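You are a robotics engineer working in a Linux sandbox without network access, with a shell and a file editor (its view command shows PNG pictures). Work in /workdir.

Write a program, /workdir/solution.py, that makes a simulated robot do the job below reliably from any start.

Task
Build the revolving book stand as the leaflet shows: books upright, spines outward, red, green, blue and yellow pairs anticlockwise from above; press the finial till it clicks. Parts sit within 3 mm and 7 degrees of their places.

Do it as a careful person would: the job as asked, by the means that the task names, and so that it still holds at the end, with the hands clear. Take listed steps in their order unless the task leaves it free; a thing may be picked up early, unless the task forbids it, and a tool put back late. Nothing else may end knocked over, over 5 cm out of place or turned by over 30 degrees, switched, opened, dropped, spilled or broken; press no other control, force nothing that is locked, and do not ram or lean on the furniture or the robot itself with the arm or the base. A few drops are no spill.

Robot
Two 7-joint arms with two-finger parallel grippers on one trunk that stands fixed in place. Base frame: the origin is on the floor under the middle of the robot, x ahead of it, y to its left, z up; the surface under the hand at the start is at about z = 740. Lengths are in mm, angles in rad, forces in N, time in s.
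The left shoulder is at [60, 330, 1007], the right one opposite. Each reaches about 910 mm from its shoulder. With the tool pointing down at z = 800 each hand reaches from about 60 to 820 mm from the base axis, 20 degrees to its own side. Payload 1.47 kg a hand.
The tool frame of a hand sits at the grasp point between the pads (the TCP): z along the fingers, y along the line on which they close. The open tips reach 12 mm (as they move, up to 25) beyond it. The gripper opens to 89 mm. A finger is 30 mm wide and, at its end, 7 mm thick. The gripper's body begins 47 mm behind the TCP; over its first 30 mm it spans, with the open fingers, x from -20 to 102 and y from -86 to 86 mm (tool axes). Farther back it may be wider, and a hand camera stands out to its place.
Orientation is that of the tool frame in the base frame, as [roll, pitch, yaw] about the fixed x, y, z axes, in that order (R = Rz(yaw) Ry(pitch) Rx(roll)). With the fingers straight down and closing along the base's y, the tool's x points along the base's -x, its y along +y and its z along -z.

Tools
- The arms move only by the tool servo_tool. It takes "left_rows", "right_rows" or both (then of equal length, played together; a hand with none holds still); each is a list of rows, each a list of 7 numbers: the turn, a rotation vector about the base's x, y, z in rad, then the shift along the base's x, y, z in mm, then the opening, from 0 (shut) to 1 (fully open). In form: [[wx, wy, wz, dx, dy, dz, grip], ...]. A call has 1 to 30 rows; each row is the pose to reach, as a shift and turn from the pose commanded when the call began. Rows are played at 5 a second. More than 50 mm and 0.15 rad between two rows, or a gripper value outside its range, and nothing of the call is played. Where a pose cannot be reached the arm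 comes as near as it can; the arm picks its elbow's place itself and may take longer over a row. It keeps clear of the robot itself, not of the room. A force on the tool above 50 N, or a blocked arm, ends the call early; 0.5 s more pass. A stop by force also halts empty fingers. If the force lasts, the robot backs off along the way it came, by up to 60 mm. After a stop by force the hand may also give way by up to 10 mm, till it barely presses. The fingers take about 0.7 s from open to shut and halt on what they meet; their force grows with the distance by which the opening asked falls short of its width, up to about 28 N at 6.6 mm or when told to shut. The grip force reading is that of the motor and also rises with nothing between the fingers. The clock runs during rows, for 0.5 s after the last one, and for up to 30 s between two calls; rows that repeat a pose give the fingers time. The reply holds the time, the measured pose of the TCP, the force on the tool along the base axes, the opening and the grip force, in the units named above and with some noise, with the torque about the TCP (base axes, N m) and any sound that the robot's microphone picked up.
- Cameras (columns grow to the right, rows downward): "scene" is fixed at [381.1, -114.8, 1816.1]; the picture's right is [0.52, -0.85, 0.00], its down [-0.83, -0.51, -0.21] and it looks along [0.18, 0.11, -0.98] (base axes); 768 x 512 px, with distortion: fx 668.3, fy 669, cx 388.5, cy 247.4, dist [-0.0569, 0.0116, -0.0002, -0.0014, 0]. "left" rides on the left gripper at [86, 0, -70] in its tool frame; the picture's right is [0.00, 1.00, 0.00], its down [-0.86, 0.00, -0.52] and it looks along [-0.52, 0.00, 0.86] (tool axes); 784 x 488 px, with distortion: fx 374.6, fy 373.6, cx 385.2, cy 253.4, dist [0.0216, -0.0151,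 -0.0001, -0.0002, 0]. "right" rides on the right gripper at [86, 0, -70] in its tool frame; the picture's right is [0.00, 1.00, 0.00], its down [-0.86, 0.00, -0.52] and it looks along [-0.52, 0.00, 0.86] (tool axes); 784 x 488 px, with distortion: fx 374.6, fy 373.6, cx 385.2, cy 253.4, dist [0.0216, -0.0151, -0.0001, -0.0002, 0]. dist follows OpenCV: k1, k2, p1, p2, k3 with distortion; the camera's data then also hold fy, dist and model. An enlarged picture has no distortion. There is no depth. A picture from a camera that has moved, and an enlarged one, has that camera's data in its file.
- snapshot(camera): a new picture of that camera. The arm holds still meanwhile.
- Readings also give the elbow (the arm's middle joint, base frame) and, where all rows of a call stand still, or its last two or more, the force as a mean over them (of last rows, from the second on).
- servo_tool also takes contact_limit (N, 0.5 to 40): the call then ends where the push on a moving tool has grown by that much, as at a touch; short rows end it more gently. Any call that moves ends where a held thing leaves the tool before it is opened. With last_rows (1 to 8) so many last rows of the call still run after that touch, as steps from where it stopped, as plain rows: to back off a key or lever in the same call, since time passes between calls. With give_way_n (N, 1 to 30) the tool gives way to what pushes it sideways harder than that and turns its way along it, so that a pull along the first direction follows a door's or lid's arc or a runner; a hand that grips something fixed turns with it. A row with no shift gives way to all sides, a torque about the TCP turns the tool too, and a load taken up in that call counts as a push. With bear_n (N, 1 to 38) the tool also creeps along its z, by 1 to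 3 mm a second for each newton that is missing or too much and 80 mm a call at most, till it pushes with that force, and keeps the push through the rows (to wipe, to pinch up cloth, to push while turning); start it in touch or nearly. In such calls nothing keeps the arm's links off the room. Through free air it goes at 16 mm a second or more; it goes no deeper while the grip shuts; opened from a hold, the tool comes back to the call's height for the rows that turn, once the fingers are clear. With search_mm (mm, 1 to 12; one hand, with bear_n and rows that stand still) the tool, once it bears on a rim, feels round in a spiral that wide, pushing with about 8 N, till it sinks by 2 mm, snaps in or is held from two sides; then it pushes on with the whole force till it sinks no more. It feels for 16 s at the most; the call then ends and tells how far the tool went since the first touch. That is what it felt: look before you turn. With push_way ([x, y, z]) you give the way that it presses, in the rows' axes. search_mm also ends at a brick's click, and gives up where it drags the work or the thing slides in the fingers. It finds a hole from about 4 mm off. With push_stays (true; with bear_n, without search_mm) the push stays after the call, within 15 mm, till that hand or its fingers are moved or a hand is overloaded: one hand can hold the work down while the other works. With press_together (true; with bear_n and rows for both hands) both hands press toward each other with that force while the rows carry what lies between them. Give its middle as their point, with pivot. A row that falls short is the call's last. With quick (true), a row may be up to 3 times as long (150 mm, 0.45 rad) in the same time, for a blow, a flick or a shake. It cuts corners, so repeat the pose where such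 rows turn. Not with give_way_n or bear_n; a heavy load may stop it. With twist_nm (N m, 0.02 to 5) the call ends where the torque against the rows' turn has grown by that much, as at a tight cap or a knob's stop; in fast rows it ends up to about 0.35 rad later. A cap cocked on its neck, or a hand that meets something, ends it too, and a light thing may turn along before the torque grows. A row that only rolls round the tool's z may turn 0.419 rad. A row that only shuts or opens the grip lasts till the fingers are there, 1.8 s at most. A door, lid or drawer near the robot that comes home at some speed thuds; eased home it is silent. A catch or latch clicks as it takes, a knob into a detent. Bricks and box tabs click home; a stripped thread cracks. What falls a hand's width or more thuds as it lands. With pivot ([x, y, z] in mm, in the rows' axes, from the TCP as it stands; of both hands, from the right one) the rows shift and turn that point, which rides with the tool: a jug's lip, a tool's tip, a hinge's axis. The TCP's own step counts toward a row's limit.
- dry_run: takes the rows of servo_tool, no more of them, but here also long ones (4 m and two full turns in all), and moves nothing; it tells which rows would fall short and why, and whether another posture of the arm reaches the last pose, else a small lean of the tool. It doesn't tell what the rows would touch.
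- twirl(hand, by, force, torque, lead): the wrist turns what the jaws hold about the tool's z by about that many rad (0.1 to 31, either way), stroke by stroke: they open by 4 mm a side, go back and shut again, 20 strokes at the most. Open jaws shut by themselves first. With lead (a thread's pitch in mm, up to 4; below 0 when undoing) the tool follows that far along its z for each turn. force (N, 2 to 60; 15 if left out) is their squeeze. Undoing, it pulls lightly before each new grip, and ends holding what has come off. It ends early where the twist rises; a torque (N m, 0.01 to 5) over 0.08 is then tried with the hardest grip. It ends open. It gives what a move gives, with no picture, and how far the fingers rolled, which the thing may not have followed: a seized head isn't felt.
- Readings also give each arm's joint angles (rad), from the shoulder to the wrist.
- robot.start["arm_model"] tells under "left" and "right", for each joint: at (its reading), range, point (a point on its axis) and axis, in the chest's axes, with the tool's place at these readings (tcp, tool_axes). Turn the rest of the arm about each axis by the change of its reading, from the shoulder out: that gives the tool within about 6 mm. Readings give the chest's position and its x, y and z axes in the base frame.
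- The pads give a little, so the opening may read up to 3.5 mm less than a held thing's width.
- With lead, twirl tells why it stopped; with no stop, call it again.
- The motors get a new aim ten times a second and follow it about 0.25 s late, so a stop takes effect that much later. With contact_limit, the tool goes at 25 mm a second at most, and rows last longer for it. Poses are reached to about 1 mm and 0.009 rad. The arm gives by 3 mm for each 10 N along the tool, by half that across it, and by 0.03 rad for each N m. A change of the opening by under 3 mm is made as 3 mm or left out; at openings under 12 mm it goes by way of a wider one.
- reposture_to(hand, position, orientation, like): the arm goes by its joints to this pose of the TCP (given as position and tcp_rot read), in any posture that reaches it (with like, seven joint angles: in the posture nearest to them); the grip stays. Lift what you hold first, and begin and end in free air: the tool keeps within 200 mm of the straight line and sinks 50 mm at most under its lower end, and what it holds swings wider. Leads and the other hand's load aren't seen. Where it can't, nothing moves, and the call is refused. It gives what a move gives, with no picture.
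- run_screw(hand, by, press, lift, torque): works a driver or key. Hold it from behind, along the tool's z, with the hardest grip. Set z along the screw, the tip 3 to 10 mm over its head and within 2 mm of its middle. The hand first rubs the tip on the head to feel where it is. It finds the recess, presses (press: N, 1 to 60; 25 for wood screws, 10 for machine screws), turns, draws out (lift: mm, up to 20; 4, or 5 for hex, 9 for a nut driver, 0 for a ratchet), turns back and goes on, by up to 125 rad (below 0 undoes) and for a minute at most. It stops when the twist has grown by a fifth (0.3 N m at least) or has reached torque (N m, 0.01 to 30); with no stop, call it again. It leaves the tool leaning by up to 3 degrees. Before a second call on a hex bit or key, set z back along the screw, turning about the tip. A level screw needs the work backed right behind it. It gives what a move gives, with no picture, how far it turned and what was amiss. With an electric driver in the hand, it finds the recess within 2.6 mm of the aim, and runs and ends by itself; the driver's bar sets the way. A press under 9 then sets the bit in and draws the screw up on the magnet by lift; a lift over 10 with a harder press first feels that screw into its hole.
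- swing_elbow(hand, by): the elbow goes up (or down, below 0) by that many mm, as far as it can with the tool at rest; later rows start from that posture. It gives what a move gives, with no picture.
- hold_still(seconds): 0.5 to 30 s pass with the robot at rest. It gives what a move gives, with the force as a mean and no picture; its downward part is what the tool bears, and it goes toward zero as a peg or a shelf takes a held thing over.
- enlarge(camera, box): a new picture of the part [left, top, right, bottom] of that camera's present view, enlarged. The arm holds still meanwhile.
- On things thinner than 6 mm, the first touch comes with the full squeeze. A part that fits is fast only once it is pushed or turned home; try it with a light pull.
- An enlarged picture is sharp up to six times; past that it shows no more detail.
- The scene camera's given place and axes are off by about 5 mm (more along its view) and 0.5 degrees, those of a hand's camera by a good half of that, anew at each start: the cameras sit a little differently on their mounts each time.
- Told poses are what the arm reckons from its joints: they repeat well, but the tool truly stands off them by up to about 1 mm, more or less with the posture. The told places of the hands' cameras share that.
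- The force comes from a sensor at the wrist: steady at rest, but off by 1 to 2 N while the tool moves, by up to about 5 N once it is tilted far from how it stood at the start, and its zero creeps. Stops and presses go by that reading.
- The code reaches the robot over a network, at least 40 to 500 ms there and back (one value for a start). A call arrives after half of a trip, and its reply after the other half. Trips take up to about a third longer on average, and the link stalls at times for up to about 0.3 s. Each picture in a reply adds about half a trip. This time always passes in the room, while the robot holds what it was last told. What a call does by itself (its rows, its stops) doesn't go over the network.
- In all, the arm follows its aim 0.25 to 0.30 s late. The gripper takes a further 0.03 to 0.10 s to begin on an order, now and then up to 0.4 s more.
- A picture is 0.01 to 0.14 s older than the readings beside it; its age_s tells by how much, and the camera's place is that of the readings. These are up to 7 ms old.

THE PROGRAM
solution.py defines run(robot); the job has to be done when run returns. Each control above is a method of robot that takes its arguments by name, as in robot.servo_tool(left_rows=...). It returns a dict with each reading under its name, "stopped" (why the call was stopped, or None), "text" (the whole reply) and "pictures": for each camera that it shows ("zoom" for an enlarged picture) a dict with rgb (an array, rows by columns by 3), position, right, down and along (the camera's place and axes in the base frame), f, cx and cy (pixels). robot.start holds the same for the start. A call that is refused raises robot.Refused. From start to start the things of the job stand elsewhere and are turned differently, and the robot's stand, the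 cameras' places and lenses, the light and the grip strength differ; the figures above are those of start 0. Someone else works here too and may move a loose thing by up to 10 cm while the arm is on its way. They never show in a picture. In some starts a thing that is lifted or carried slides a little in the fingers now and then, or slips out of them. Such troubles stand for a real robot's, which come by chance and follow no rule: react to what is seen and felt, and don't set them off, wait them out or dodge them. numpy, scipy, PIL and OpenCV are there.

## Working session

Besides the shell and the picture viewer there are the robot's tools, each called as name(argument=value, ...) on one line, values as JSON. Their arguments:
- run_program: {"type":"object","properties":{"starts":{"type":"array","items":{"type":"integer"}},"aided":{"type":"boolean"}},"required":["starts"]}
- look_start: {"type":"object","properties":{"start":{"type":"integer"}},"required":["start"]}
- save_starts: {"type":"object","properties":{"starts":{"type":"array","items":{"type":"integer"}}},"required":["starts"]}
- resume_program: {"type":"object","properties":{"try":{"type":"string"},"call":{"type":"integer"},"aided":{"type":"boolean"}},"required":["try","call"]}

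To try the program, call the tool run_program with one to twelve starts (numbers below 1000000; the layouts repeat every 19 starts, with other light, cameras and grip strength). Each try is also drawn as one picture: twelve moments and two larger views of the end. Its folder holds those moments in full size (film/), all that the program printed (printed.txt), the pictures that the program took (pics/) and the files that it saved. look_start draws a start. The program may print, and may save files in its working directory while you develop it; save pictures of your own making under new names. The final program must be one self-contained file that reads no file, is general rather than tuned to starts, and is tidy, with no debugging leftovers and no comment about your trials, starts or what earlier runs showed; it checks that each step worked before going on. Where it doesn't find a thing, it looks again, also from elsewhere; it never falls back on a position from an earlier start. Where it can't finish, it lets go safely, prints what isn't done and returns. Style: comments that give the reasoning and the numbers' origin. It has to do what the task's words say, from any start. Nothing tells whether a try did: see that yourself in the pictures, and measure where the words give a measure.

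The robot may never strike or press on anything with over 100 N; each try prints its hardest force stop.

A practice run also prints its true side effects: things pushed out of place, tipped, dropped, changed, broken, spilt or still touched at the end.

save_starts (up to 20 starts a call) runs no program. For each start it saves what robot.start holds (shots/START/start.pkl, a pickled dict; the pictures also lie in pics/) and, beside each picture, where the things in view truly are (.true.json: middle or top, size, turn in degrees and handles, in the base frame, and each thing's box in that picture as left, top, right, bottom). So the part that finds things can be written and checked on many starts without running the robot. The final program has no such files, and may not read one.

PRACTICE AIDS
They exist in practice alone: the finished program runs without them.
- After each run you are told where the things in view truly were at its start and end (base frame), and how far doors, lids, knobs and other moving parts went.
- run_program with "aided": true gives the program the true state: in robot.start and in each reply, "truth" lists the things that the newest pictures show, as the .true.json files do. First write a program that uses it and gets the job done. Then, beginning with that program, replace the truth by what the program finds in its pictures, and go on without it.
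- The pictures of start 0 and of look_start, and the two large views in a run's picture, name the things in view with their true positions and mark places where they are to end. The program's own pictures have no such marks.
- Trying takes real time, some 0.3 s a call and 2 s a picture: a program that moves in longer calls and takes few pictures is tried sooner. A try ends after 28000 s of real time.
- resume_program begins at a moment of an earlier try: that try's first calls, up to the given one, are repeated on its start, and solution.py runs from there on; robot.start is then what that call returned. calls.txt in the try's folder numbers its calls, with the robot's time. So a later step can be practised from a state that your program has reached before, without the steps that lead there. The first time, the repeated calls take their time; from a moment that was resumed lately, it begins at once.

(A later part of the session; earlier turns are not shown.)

```bash
cd /workdir && wc -l src/* && cat src/20_hand.py
```

```text
   120 src/10_base.py
   236 src/12_shapes.py
   219 src/14_view.py
   274 src/16_find.py
   240 src/20_hand.py
   109 src/25_grasp.py
   415 src/30_bench.py
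   421 src/40_job.py
  2034 total
# ---------------------------------------------------------------------------------------------
# One arm with its gripper and camera.
# ---------------------------------------------------------------------------------------------

# Fingertips and loads cross the table at this height, which clears the finished stand.
CROSSING = SPINDLE_TOP + 25


class Hand:
    """One arm, moved by whole poses in the base frame."""

    def __init__(self, robot, side):
        self.robot, self.side, self.sign = robot, side, 1 if side == "left" else -1
        self.mount = Pose()             # how the camera truly sits, in its told axes
        self.balance = np.ones(3)
        self.thing = self.held = None   # the load, and its pose in the tool frame
        self.grasp = self.trace = None  # how it was taken, and where its edges showed just then
        self.asked_opening = FULL_OPENING
        self.clicked = False
        self.read(robot.start)
        self.aim = self.pose            # rows count from the commanded pose, so it is tracked here
        self.wide = View(robot.start["pictures"][side], self)
        self.from_camera = self.wide.told.inverse() @ self.pose

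    def read(self, reply):
        def value(name):
            return reply[f"{self.side}_{name}"]
        self.reply = reply
        self.note(Pose(value("position"), Rotation.from_euler("xyz", value("tcp_rot")).as_matrix()))
        self.force, self.twist = np.array(value("ft_force"), float), value("moment")[2]
        self.opening = float(value("opening"))
        self.joints = np.array(value("joint angles"), float)
        self.clicked |= any(sound in str(reply.get("heard")) for sound in ("snap", "click"))

    def note(self, pose):
        self.pose = pose
        if self.thing:
            self.thing.pose = pose @ self.held

    def look(self, points=None):
        """A new view. The arm still settles by some 0.3 mm after a move, which the camera's place tells."""
        picture = self.picture(points)
        camera = camera_pose(picture)
        self.from_camera = self.from_camera.toward(camera.inverse() @ self.pose, 0.1)
        self.note(camera @ self.from_camera)
        return View(picture, self)

    def picture(self, points):
        """Enlarged round the given points, if there are any."""
        if points is not None:
            pixels = self.wide.project((self.wide.tool @ self.pose.inverse())(points))
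            size = np.array(self.wide.size, float)
            low, high = np.clip(pixels.min(0) - 25, 0, size), np.clip(pixels.max(0) + 25, 0, size)
            half = size / 2 * max(((high - low) / size).max(), 1 / 6)
            if half[0] < 0.45 * size[0]:
                middle = np.clip((low + high) / 2, half, size - half)
                box = np.r_[middle - half, middle + half].tolist()
                return self.robot.enlarge(camera=self.side, box=box)["pictures"]["zoom"]
        return self.robot.snapshot(camera=self.side)["pictures"][self.side]

    def bearing(self, point):
        d = point - SHOULDER[self.side]
        return np.arctan2(d[1], d[0])

    def beside(self, tool, by):
        """The pose shifted along its closing line, to the side nearer the shoulder."""
        return tool.shifted(tool.R[:, 1] * np.copysign(by, tool.R[:, 1] @ (SHOULDER[self.side] - tool.p)))

    def spare_reach(self, tool):
        """By the arm's model the wrist lies 247 mm behind the TCP and 76 mm toward the shoulder,
        and at most 649 mm from it."""
        along, way = tool.R[:, 2], tool.p - 247 * tool.R[:, 2] - SHOULDER[self.side]
        return 649 - np.hypot(way @ along, norm(np.cross(way, along)) - 76)

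    def within_reach(self, tool):
        for _ in range(3):
            tool = tool.shifted(turn_z(self.bearing(tool.p))[:, 0] * min(self.spare_reach(tool) - 6, 0))
        return tool

    def wrist(self, tool=None):
        """The last joint's angle, anticlockwise from above, now or foreseen for a pose. It is zero
        with the camera facing away from the forearm and ends at 3.05 rad either way."""
        now = self.joints[6] * self.sign
        if tool is None:
            return now
        return wrap(now + tool.yaw - self.aim.yaw - self.bearing(tool.p) + self.bearing(self.aim.p))

    def strain(self, tool):
        """How awkward a pose is. The wrist bends with ease only to point the tool away from the arm."""
        ahead, aside, _ = tool.R[:, 2] @ turn_z(self.bearing(tool.p))
        return abs(self.wrist(tool)) + 3 * abs(aside) + 6 * max(-ahead, 0)

    def room(self, points, tool, opening):
        """The least margin of a pose, up to 15 mm: to these points, the table, and the arm's limits."""
        own = tool.inverse()(points)
        near = np.vstack([points[((own > (-68, -101, -315)) & (own < (125, 101, 40))).all(1)], np.zeros(3)])
        return min(15, gap_to(near, tool, finger_boxes(opening) + BODY_BOXES), lowest(tool, BODY_BOXES) - TRAY,
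                   self.spare_reach(tool) - 4, 50 * (2.95 - abs(self.wrist(tool))))

    def play(self, poses, **options):
        """Plays poses as rows; True if a touch or a force stopped them."""
        while poses:
            # 20 rows keep a call's turn under half a revolution, where rotation vectors wrap.
            part, poses, start = poses[:20], poses[20:], self.aim
            rows = np.array([np.r_[turn_vector(q.R @ start.R.T).round(3), (q.p - start.p).round(1),
                                   self.asked_opening / FULL_OPENING] for q in part])
            self.read(self.robot.servo_tool(**{f"{self.side}_rows": rows.tolist()}, **options))
            by, shift, stopped = rows[-1, :3], rows[-1, 3:6], self.reply["stopped"] or ""
            if self.thing and (self.opening < self.grasp.width / 2 or "left the tool" in stopped):
                thing, self.thing, self.aim = self.thing, None, self.pose
                raise Trouble(f"the {thing} slipped out of the fingers")
            if stopped and "contact_limit" not in options:
                self.aim = self.pose
            else:
                # After a touch the commanded pose lies on the line, as far along as the tool got.
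                share = (self.pose.p - start.p) @ shift / (shift @ shift + 1e-9) if stopped else 1
                self.aim = Pose(start.p + share * shift, turn(np.clip(share, 0, 1) * by) @ start.R)
            if stopped:
                return True
        return False

    def leg(self, start, stop, speed, via=()):
        """A way in steps of one row, turning in the sense that keeps the wrist off its end."""
        by = self.wrist(stop) - self.wrist(start) + self.bearing(stop.p) - self.bearing(start.p)
        lean = turn_vector(turn_z(-by) @ stop.R @ start.R.T)
        corners = np.vstack([start.p, *via, stop.p])
        run = np.r_[0, np.linalg.norm(np.diff(corners, axis=0), axis=1).cumsum()]
        count = int(max(run[-1] / (speed / 5), np.hypot(by, norm(lean)) / 0.14)) + 1
        return [self.within_reach(Pose([np.interp(share * run[-1], run, axis) for axis in corners.T],
                                       turn_z(share * by) @ turn(share * lean) @ start.R))
                for share in np.arange(1, count + 1) / count]

    def go(self, *stops, via=(), speed=220.0, opening=None):
        """Moves through free air; `via` are points on the way to the first stop."""
        if opening is not None:
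            self.asked_opening = opening
        poses, force = self.leg(self.aim, stops[0], speed, via), self.force
        poses += [pose for start, stop in zip(stops, stops[1:]) for pose in self.leg(start, stop, speed)]
        for _ in range(2):
            if self.play(poses + poses[-1:]):
                raise Trouble(f"the {self.side} arm was stopped: {self.reply['stopped']}")
            if norm(self.pose.p - self.aim.p) < 5 and self.pose.angle_to(self.aim) < 0.04:
                # Readings scatter round the commanded pose, so leaning on them keeps the reckoning true.
                self.aim = self.aim.toward(self.pose, 0.15)
                return
            self.aim = self.pose
            if norm(self.force - force) > 8:
                raise Trouble(f"the {self.side} arm met something")
            poses = self.leg(self.aim, stops[-1], speed / 2)
        raise OutOfReach(f"the {self.side} arm fell short of its aim")

    def feel(self, tool, speed, limit):
        """Moves until the push has grown by `limit`; True if it did."""
        return self.play(self.leg(self.aim, tool, speed), contact_limit=limit)

    def set_opening(self, opening):
        self.asked_opening = min(opening, FULL_OPENING)
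        self.play([self.aim])

    def lifted(self, tool, level=CROSSING):
        """The pose raised till fingers, camera and load are above a level."""
        low = lowest(tool, finger_boxes(18) + BODY_BOXES)
        if self.thing:
            low = min(low, self.thing.at(tool @ self.held).bottom)
        return tool.shifted(UP * max(level - low, 0))

    def rise(self, level=CROSSING):
        if self.lifted(self.aim, level).p[2] > self.aim.p[2] + 1:
            self.go(self.lifted(self.aim, level))

    def travel(self, tool, opening=None):
        """Up, across and down. The arm's spare joint creeps, most of all in tilted work. It is set
        right on the way, higher up and nearer the robot, where the hand has room to swing."""
        self.rise()
        if max(abs(self.joints[[2, 4]])) > 0.9 and tool.R[2, 2] < -0.99 and not self.thing:
            clear = tool_pose([min(self.aim.p[0], 450), self.aim.p[1], 1020], heading_of(self.aim))
            self.play(self.leg(self.aim, clear, 200))
            self.straighten(clear)
        above = self.lifted(tool)
        self.go(above, above, tool, opening=opening)

    def straighten(self, tool):
        """Goes by the joints to a pose, with the elbow upright over the arm."""
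        bearing = self.bearing(tool.p)
        like = [-self.sign * bearing, 0.0, 0.0, 2.0, 0.0, 1.0, self.sign * wrap(heading_of(tool) - bearing)]
        try:
            self.read(self.robot.reposture_to(
                hand=self.side, position=tool.p.tolist(), like=[float(a) for a in like],
                orientation=Rotation.from_matrix(tool.R).as_euler("xyz").tolist()))
            self.aim = self.pose if self.reply["stopped"] else tool
        except self.robot.Refused:
            self.go(tool)

    def hold(self, pose):
        """Notes that the load is now at this pose."""
        self.thing.pose, self.held = pose, self.pose.inverse() @ pose

    def holding_at(self, goal):
        """The tool's pose that puts the load at `goal`."""
        return goal @ self.held.inverse()

    def settle(self, goal, within=0.6):
        """Brings the load's underside to `goal`. The joints move in steps worth up to 1 mm, while
        the readings are good to 0.1 mm, so the aim is nudged till a step falls near enough."""
        self.go(self.holding_at(goal), speed=120)
        for _ in range(4):
            miss = at_height(goal.p - self.thing.pose.p, 0)
            if norm(miss) < within:
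                break
            self.play([self.aim.shifted(0.5 * miss)])

    def lower(self, z, limit=4.0):
        """Lowers the load till it rests, which should be at the height `z`. Stops come 0.3 s late,
        so the first and last millimetres, where a touch is likely, go slowly."""
        for stop, speed, push in ((max(self.thing.pose.p[2] - 9, z + 4), 7, limit), (z + 4, 25, 2 * limit),
                                  (z - 4, 7, limit)):
            way = self.thing.pose.p[2] - stop
            if way > 1 and self.feel(self.aim.shifted(-UP * way), speed, push):
                break

    def draw_out(self, way, idle_force, idle_twist):
        """Lifts the load in short steps. Twisted by half a degree, a part binds in its rack and would
        take the tray along, so the hand yields whenever it bears 2 N more than the part's weight."""
        start, thing = self.aim, self.thing
        for _ in range(14):
            pull, risen = self.force - idle_force, (self.aim.p - start.p) @ way
            if -pull[2] > WEIGHTS.get(thing.shape, 0.5) + 2:
                self.go(Pose(self.aim.p - min(risen, 5) * way + at_height(0.2 * pull, 0),
                             turn_z(0.004 * np.sign(self.twist - idle_twist)) @ self.aim.R))
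            elif risen < 22:
                self.go(self.aim.shifted(way * (4 + risen)), speed=60)
            else:
                return
        self.feel(start, 15, WEIGHTS.get(thing.shape, 0.5) + 12)
        self.release()
        raise Trouble(f"the {thing} is stuck")

    def release(self, opening=None):
        self.thing = None
        self.set_opening(opening or self.grasp.opening)
```

```bash
cd /workdir && cat src/40_job.py
```

```text
# ---------------------------------------------------------------------------------------------
# The leaflet's steps.
# ---------------------------------------------------------------------------------------------

# Places on the lower deck's +x side; the other three sides are the same, turned. The books'
# places come from fitting the leaflet's drawings: spines flush with the partition's end.
PARTITION_SEAT = upright([*SLOT_AT, PLATE - SLOT_DEPTH])
POST_SEAT = upright([HOLE_AT, HOLE_AT, PLATE - PIN_DEPTH])
BOOK_SEATS = [upright([44.8, 7.7, PLATE]), upright([44.8, 39.6, PLATE])]
ATTEMPTS = 8


def on_side(side, seat):
    return upright([0, 0, 0], side * PI / 2) @ seat


def spiral(count, pitch):
    """Evenly spread offsets, ever farther out, as the seeds of a sunflower lie."""
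    return pitch * np.sqrt(count) * turn_z(2.4 * count)[:, 0]


class Job(Bench):
    """Each step starts from what is seen to be there, so it can be repeated after a mishap."""

    def __init__(self, robot):
        super().__init__(robot)
        self.flaws = {}

    def steps(self):
        left, right = self.left, self.right
        # Side 2 faces the robot, as the red pair faces the reader in the leaflet.
        books = [(f"{cover} book {number + 1}", cover, on_side(side + 2, seat))
                 for side, cover in enumerate(PAIRS) for number, seat in enumerate(BOOK_SEATS)]
        return [("looking the kit over", left, self.look_over),
                ("the foot", left, self.site_foot),
                ("the bearing ring", left, self.fit_ring),
                ("the lower deck", left, self.fit_lower_deck),
                *[(f"partition {side + 1}", left, partial(self.fit_partition, side)) for side in range(4)],
                ("setting up the right camera", right, self.set_up_right),
                *[(f"post {side + 1}", right, partial(self.fit_post, side)) for side in range(4)],
                *[(book[0], right, partial(self.fit_book, *book)) for book in books],
                *[(f"checking {book[0]}", right, partial(self.fit_book, *book)) for book in reversed(books)],
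                ("the top deck", left, self.fit_top_deck),
                ("the finial", left, self.fit_finial)]

    def work(self, steps):
        for done, step in enumerate(steps):
            if not self.attempt(*step):
                print("Not done:", ", ".join(name for name, _, _ in steps[done:]))
                break
        for flaw in self.flaws.values():
            print("Not right:", flaw)
        for hand in (self.left, self.right):
            for action in (self.free, self.let_go, self.park):
                try:
                    action(hand)
                except (Trouble, self.robot.Refused) as trouble:
                    print(f"clearing the {hand.side} hand: {trouble}")

    def attempt(self, name, hand, step):
        """Does a step; after any trouble it frees the hand, looks afresh and tries again."""
        self.hints, self.tried, self.doubted = [], [], []
        place = None
        for attempt in range(ATTEMPTS):
            idle = None
            try:
                if attempt and self.table:
                    self.recover(hand, place, attempt)
                self.use(hand)
                idle = hand.aim
                step()
                return True
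            except (Trouble, self.robot.Refused) as trouble:
                print(f"{name}, attempt {attempt + 1}: {trouble}")
                self.tried += [self.trying] if self.trying else []
                self.trying = None
                if not attempt or idle not in (None, hand.aim):
                    place = self.working.pose.p
        return False

    def recover(self, hand, place, attempt):
        """Looks where the trouble arose, and over ever more of the table while a part is missing."""
        self.free(self.working)
        self.use(hand)
        self.look_round(hand, place, attempt)
        for looker in (hand, self.left if hand is self.right else self.right):
            if any(shape in PARTS_OF[hand.side] for shape, _ in self.missing()):
                self.survey(looker, attempt)

    def free(self, hand):
        """Puts a load back where it came from. After a slip the fingers may have shut on the spindle."""
        if hand.thing:
            self.set_down(hand, hand.thing.home)
        elif hand.opening > hand.asked_opening + 3:
            hand.set_opening(hand.opening + 9)

    def let_go(self, hand):
        """The last resort: lowers a load where it is until it rests."""
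        if hand.thing:
            hand.lower(TABLE)
            hand.release()

    def wanted(self, shape, cover=None):
        found = self.loose_ones(shape, cover)
        if not found:
            raise Trouble(f"no {Thing(shape, None, cover)} is in sight")
        return found[0]

    def arrived(self, shape, goal, cover=None, within=(3, 3, 4)):
        """A loose part that is at its place already, as when it slipped on the last stretch."""
        self.hints.append(Thing(shape, goal))
        return next((thing for thing in self.loose_ones(shape, cover) if thing.pose.R[2, 2] > 0.995
                     and (abs(goal.inverse()(thing.pose.p)) < within).all()), None)

    def leave(self, hand, goal):
        """Lets go, and looks whether the part sits within 3 mm of its place."""
        thing = hand.thing
        hand.release()
        hand.rise(CROSSING + 30 * (thing.shape is TOP_DECK))
        thing.pose = goal
        fit = self.fit(thing, [hand.look(thing.cloud)], 0.5, 0.5, 0.015, 0.015)
        if fit.support < SEEN or norm(fit.pose.p - goal.p) > 3:
            raise Trouble(f"the {thing} does not sit in its place")
        thing.pose = fit.pose

    def build_in(self, thing, seat=None):
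        self.loose.remove(thing)
        self.built.append(thing)
        thing.seat = seat

    def look_over(self):
        for hand in (self.right, self.left):
            if not self.overviews[hand.side]:
                self.survey(hand)
        self.calibrate_on(self.left, self.wanted(LOWER_DECK))
        self.loose = [thing for thing in self.loose if thing.shape is LOWER_DECK or thing.shape in PARTS_OF["right"]]
        self.review(self.left)

    def set_up_right(self):
        self.calibrate_on(self.right, self.deck)
        self.loose = [thing for thing in self.loose if thing.shape in PARTS_OF["left"]]
        self.survey(self.right)

    # ----- Parts that go over the spindle -----

    def site_foot(self):
        """The foot stays where it is if both arms reach all round it, nothing tall is near and it
        does not hem the finial in; else it goes to the nearest bare spot where that holds."""
        foot = self.wanted(FOOT)
        places, bare = self.spots(foot)
        places = np.vstack([foot.pose.p, places[bare > 76]])
        tall = self.obstacles(foot)
        lack = (np.maximum(135 - distances(places, tall[tall[:, 2] > DECK_SEAT + 8]), 0)
                + np.maximum(distances(places, SHOULDER["left"][None]) - 610, 0)
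                + np.maximum(distances(places, SHOULDER["right"][None]) - 560, 0))
        for finial in self.loose_ones(FINIAL):
            if not self.rate_grasps(self.left, any_grasps(finial), self.obstacles(finial), 3):
                lack += np.maximum(115 - distances(places, finial.middle[None]), 0)
        best = np.argmin(lack + 0.02 * distances(places, places[:1]) + 5 * (np.arange(len(places)) > 0))
        if best:
            self.take(self.left, foot)
            self.set_down(self.left, upright(places[best], foot.pose.yaw))
            for ring in self.loose_ones(RING):
                if norm(ring.pose.p - places[0]) < 30:
                    ring.pose = ring.pose.shifted(places[best] - places[0])

    def see_foot(self, hand, yaw, aside):
        """Finds the spindle, with the load held so far aside as not to hide the foot."""
        foot = self.wanted(FOOT)
        hand.travel(hand.beside(hand.holding_at(upright(at_height(self.spindle, CROSSING), yaw)), aside))
        fit = self.fit(foot, [hand.look(foot.cloud)], 2.5, 0, 0, 0, upright(self.spindle))
        if fit.support < SEEN:
            self.loose.remove(foot)
            raise Trouble("the foot is not where it was")
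        foot.pose = fit.pose

    def thread(self, hand, yaw, z):
        """Lowers the load over the spindle to the height z. The spindle's tip is a 2 mm lead-in: if
        the load stops on it, the next try follows the way it was pushed, else a spiral."""
        thing, offset = hand.thing, np.zeros(3)
        hand.travel(hand.holding_at(upright(at_height(self.spindle, SPINDLE_TOP + 18), yaw)))
        for count in range(12):
            if count % 3 == 0:
                self.see_load(hand)
                if thing.shape is FINIAL:
                    self.see_deck(hand)
            hand.settle(upright(at_height(self.spindle + offset, SPINDLE_TOP + 2.5), yaw))
            before = thing.pose.p
            if self.put(hand, z, 5):
                return
            pushed = at_height(thing.pose.p - before, 0)
            offset = offset + 1.5 * pushed if 0.5 < norm(pushed) < 2 and count % 3 < 2 else spiral(count + 1, 1.0)
            hand.go(hand.aim.shifted(UP * (SPINDLE_TOP + 8 - thing.pose.p[2])), speed=60)
        raise Trouble(f"the {thing} does not go down the spindle")

    def fit_ring(self):
        self.site_foot()
        hand, height = self.left, TABLE + FOOT_HEIGHT
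        if not self.arrived(RING, upright(at_height(self.spindle, height)), within=6):
            ring = self.wanted(RING)
            self.take(hand, ring)
            self.see_foot(hand, ring.pose.yaw, 0)
            # The spindle nears the palm 68 mm down; from there the ring slides the rest by itself.
            self.thread(hand, ring.pose.yaw, SPINDLE_TOP - 66)
            self.leave(hand, upright(at_height(self.spindle, height)))

    def fit_lower_deck(self):
        hand, foot, deck = self.left, self.wanted(FOOT), self.wanted(LOWER_DECK)
        if not self.arrived(LOWER_DECK, upright(at_height(self.spindle, DECK_SEAT))):
            self.fit_ring()
            # The stand would cover, or bar the gripper from, a finial that lies close by.
            finial = self.wanted(FINIAL)
            if norm((finial.middle - self.spindle)[:2]) < 175:
                self.take(hand, finial, any_grasps)
                self.set_aside(hand, finial_grasps)
            self.take(hand, deck)
            self.see_foot(hand, 0.0, 175)
            self.thread(hand, 0.0, DECK_SEAT)
            self.leave(hand, upright(at_height(self.spindle, DECK_SEAT)))
        self.deck = deck
        self.loose = [thing for thing in self.loose if thing.shape not in (FOOT, RING, LOWER_DECK)]
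        self.built = [foot, Thing(RING, foot.pose.shifted(UP * FOOT_HEIGHT)), deck]

    def fit_top_deck(self):
        hand, top = self.left, self.wanted(TOP_DECK)
        if not self.arrived(TOP_DECK, upright(at_height(self.spindle, TOP_SEAT), self.deck.pose.yaw)):
            # The top deck will hide the stand, so this hand measures it beforehand.
            hand.travel(tool_pose(at_height(self.spindle, 980), hand.bearing(self.spindle)), opening=FULL_OPENING)
            self.see_deck(hand)
            self.take(hand, top)
            yaw = top.pose.yaw + wrap(self.deck.pose.yaw - top.pose.yaw, PI / 2)
            self.thread(hand, yaw, TOP_SEAT)
            self.leave(hand, upright(at_height(self.spindle, TOP_SEAT), yaw))
        for thing in self.built:
            thing.seat = top.pose.inverse() @ thing.pose
        self.build_in(top)
        self.deck = top

    def fit_finial(self):
        hand, goal = self.left, upright(at_height(self.spindle, FINIAL_SEAT))
        if any(finial.top < SPINDLE_TOP + 8 for finial in self.loose_ones(FINIAL)) or not self.see_finial(hand, goal):
            self.take(hand, self.wanted(FINIAL), finial_grasps)
            hand.clicked = False
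            # A tilted hand clears the top deck only across the middle of a side.
            yaws = self.deck.pose.yaw - heading_of(hand.holding_at(goal)) + np.arange(4) * PI / 2
            self.thread(hand, self.easiest(hand, [upright(goal.p + UP * 20, yaw) for yaw in yaws]).yaw, SPINDLE_TOP - 7)
            hand.release(50)
            if not self.see_finial(hand, goal):
                raise Trouble("the finial is not on the spindle")
        self.press_finial(hand)
        if not (hand.clicked and self.see_finial(hand, goal)):
            raise Trouble("the finial has not clicked home")

    def see_finial(self, hand, goal):
        """Goes above the spindle; True if the finial stands on it."""
        hand.rise(SPINDLE_TOP + 45)
        hand.travel(tool_pose(at_height(goal.p, SPINDLE_TOP + 70), hand.bearing(goal.p)), opening=50)
        return best_fit(FINIAL, goal, [hand.look(goal(FINIAL.cloud))], np.array([1, 1, 2, 0.02, 0.02, 0])).support > 0.6

    def press_finial(self, hand):
        """Presses with the shut fingertips, about 4 N harder at each step, until the click is heard.
        The arm bends sideways under the push, so it is steered not to drag the stand along."""
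        hand.set_opening(0)
        above, idle = hand.aim, hand.force
        hand.feel(above.shifted(-UP * 18), 25, 4)
        hand.feel(above.shifted(-UP * 32), 7, 4)
        for _ in range(16):
            push = hand.force - idle
            if hand.clicked or push[2] > 37:
                break
            hand.play(hand.leg(hand.aim, hand.aim.shifted(at_height(0.15 * push, -2)), 4))
        hand.go(above, speed=60)

    # ----- Parts that stand on the lower deck -----

    def see_deck(self, hand):
        view = hand.look(self.deck.cloud)
        if not self.see_stand([view]):
            raise Trouble("the stand is not where it was")
        return view

    def easiest(self, hand, goals):
        """Of like goals the one with room for the hand, the camera outward and the wrist at ease."""
        def ease(goal):
            tool, outward = hand.holding_at(goal), at_height(goal.p - self.spindle, 0)
            return (min(hand.room(points, tool, hand.grasp.opening), 10) - 0.3 * hand.strain(tool)
                    - tool.R[2, 2] * tool.R[:, 0] @ outward / (norm(outward) + 1))
        points = self.obstacles(hand.thing)
        return max(goals, key=ease)

    def carry(self, hand, goal):
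        """Brings the load above its place on the deck. It goes low and round the stand, on the side
        away from the table's edge, so as not to be carried over the work."""
        end = hand.lifted(hand.holding_at(goal), POST_TIPS + 12)
        start, goal = (complex(*(pose.p - self.spindle)[:2]) for pose in (hand.aim, end))
        if abs(start) < 160 or max(hand.aim.R[2, 2], end.R[2, 2]) > -0.99:
            return hand.travel(end)
        tops = [thing.top for thing in self.others(hand.thing, *self.built)]
        hand.rise(max([TRAY + 70] + tops + [TRAY + shape.size[2] for shape, _ in self.missing()]) + 14)
        first, last = np.angle(start), np.angle(goal)
        if abs(last - first) > 3.4 and abs(last) > 2.4:
            last = first + wrap(last - first)
        # The way meets and leaves a circle of 160 mm round the spindle along its tangents.
        last = np.clip(first, last - 0.9, last + 0.9)
        first += np.clip(last - first, *np.arccos(160 / abs(start)) * np.array([-1, 1]))
        via = [at_height(self.spindle + 160 * turn_z(angle)[:, 0], hand.aim.p[2])
               for angle in np.linspace(first, last, 8)]
        high = Pose(at_height(via[-1], max(end.p[2], hand.aim.p[2])), end.R)
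        hand.go(high, high, end, via=via)

    def plug(self, hand, shape, seat, turns, within):
        """Sets a partition or post into its 9 mm deep socket. Sliding it about would only turn the
        deck along, so after a miss it is lifted and tried again a little to one side."""
        thing = self.arrived(shape, self.deck.pose @ seat)
        if not thing:
            thing = self.wanted(shape)
            self.take(hand, thing, post_grasps if shape is POST else plain_grasps)
            seat = self.deck.pose.inverse() @ self.easiest(
                hand, [self.deck.pose @ seat @ upright([0, 0, 0], 2 * PI * k / turns) for k in range(turns)])
            self.carry(hand, self.deck.pose @ seat)
            self.see_load(hand)
            self.see_deck(hand)
            pitch = 0.3 if hand.aim.R[2, 2] < -0.99 else 0.9
            for count in range(15):
                if count % 3 == 0:
                    hand.go(hand.holding_at(self.deck.pose @ seat.shifted(UP * 26 + 0.1 * at_height(seat.p, 0))), speed=120)
                    self.see_load(hand)
                    self.see_deck(hand)
                goal = self.deck.pose @ seat
                hand.settle(goal.shifted(UP * 11 + spiral(count, pitch)), within)
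                if self.put(hand, goal.p[2], 4):
                    break
                hand.go(hand.aim.shifted(UP * (goal.p[2] + 12 - thing.pose.p[2])))
            else:
                raise Trouble(f"the {thing} does not go into the deck")
            self.leave(hand, goal)
        self.build_in(thing, seat)

    def fit_partition(self, side):
        self.plug(self.left, PARTITION, on_side(side, PARTITION_SEAT), 2, 0.35)

    def fit_post(self, side):
        self.plug(self.right, POST, on_side(side, POST_SEAT), 16, 0.6)

    def fit_book(self, name, cover, seat):
        """Brings a book to its seat; if one is there already, sees that it has not been disturbed."""
        hand = self.right
        for book in [thing for thing in self.built if thing.cover and norm(thing.seat.p - seat.p) < 12]:
            self.built.remove(book)
            self.loose.append(book)
        book = self.arrived(BOOK, self.deck.pose @ seat @ Pose([12, 0, 0]), cover, (20, 5, 4))
        if not book or book.pose.angle_to(self.deck.pose @ seat) > 0.25:
            self.wanted(BOOK, cover)
            book = max(self.loose_ones(BOOK, cover), key=lambda book: max(
                [-99] + [worth for worth, _ in self.rate_grasps(hand, book_grasps(book), self.obstacles(book))]))
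            self.take(hand, book, book_grasps)
            self.shelve(hand, seat @ Pose([BOOK_OUT, 0, 0]))
        off = self.push_book(hand, book, seat)
        self.flaws.pop(name, None)
        if norm(off.p) > 3 or abs(off.yaw) > np.radians(7):
            self.flaws[name] = f"{name} stands {norm(off.p):.1f} mm and {abs(np.degrees(off.yaw)):.0f} degrees off"
        self.build_in(book, seat @ off)

    def shelve(self, hand, seat):
        """Stands the book in the hand on the deck. It comes down leaning 2 degrees outward, onto the
        deck's edge, so that it settles inward when let go and cannot rock off."""
        self.hints.append(Thing(BOOK, self.deck.pose @ seat))
        seat = nudged(seat, [0, 0, 0, 0, 0.035, 0], BOOK.middle)
        self.carry(hand, self.deck.pose @ seat)
        self.see_load(hand)
        self.see_deck(hand)
        hand.settle(self.deck.pose @ seat.shifted(UP * 92), 1.0)
        if hand.feel(hand.holding_at(self.deck.pose @ seat.shifted(UP * 9)), 25, 4):
            raise Trouble(f"the {hand.thing} met something on its way down")
        self.see_load(hand)
        self.see_deck(hand)
        hand.settle(self.deck.pose @ seat.shifted(UP * 5))
        if not self.put(hand, self.deck.pose(seat.p)[2], 3):
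            raise Trouble(f"the {hand.thing} does not go down onto the deck")
        hand.release(30)
        hand.go(hand.aim.shifted((self.deck.pose @ seat).R[:, 0] * 8 + UP * 22), speed=60)

    def see_book(self, hand, book, seat):
        """How a book on the deck stands against its seat."""
        was = self.deck.pose.inverse() @ book.pose
        view = self.see_deck(hand)
        guess = self.deck.pose @ upright(at_height(was.p, PLATE), was.yaw)
        fit = self.fit(book, [view], 1.2, 0.2, 0.004, 0.03, guess)
        if fit.support < 0.65:
            fit = max(fit, self.fit(book, [view], 4, 0.2, 0.004, 0.06, guess), key=lambda fit: fit.support)
        if fit.support < SEEN:
            raise Trouble(f"the {book} does not stand on the deck")
        book.pose = fit.pose
        return (self.deck.pose @ seat).inverse() @ book.pose

    def push_book(self, hand, book, seat):
        """Pushes a book home by its spine, 14 mm above the deck so that it cannot tip. The sides
        of the two fingertips, a little apart, keep it square. Returns how it then stands."""
        opening = 12.0
        tips = tool_pose([25, 0, 14], 0.0, -0.14) @ Pose([15, 0, -tip_reach(opening)])
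        hand.travel(hand.lifted(self.deck.pose @ seat @ tips), opening=opening)
        off = self.see_book(hand, book, seat)
        for _ in range(3):
            if off.p[0] < 1.5:
                break
            goal = self.deck.pose @ seat
            start = goal @ Pose([off.p[0] + 5, off.p[1], 0]) @ tips
            hand.go(hand.lifted(start), start)
            hand.feel(goal @ Pose([0.5, 0, 0]) @ tips, 15, 6)
            book.pose = goal @ Pose([goal.inverse()((hand.pose @ tips.inverse()).p)[0], 0, 0])
            hand.go(hand.aim.shifted(goal.R[:, 0] * 8), speed=60)
            hand.rise()
            off = self.see_book(hand, book, seat)
        if off.p[0] > 3:
            raise Trouble(f"the {book} does not go home")
        return off


def run(robot):
    job = Job(robot)
    job.work(job.steps())
```

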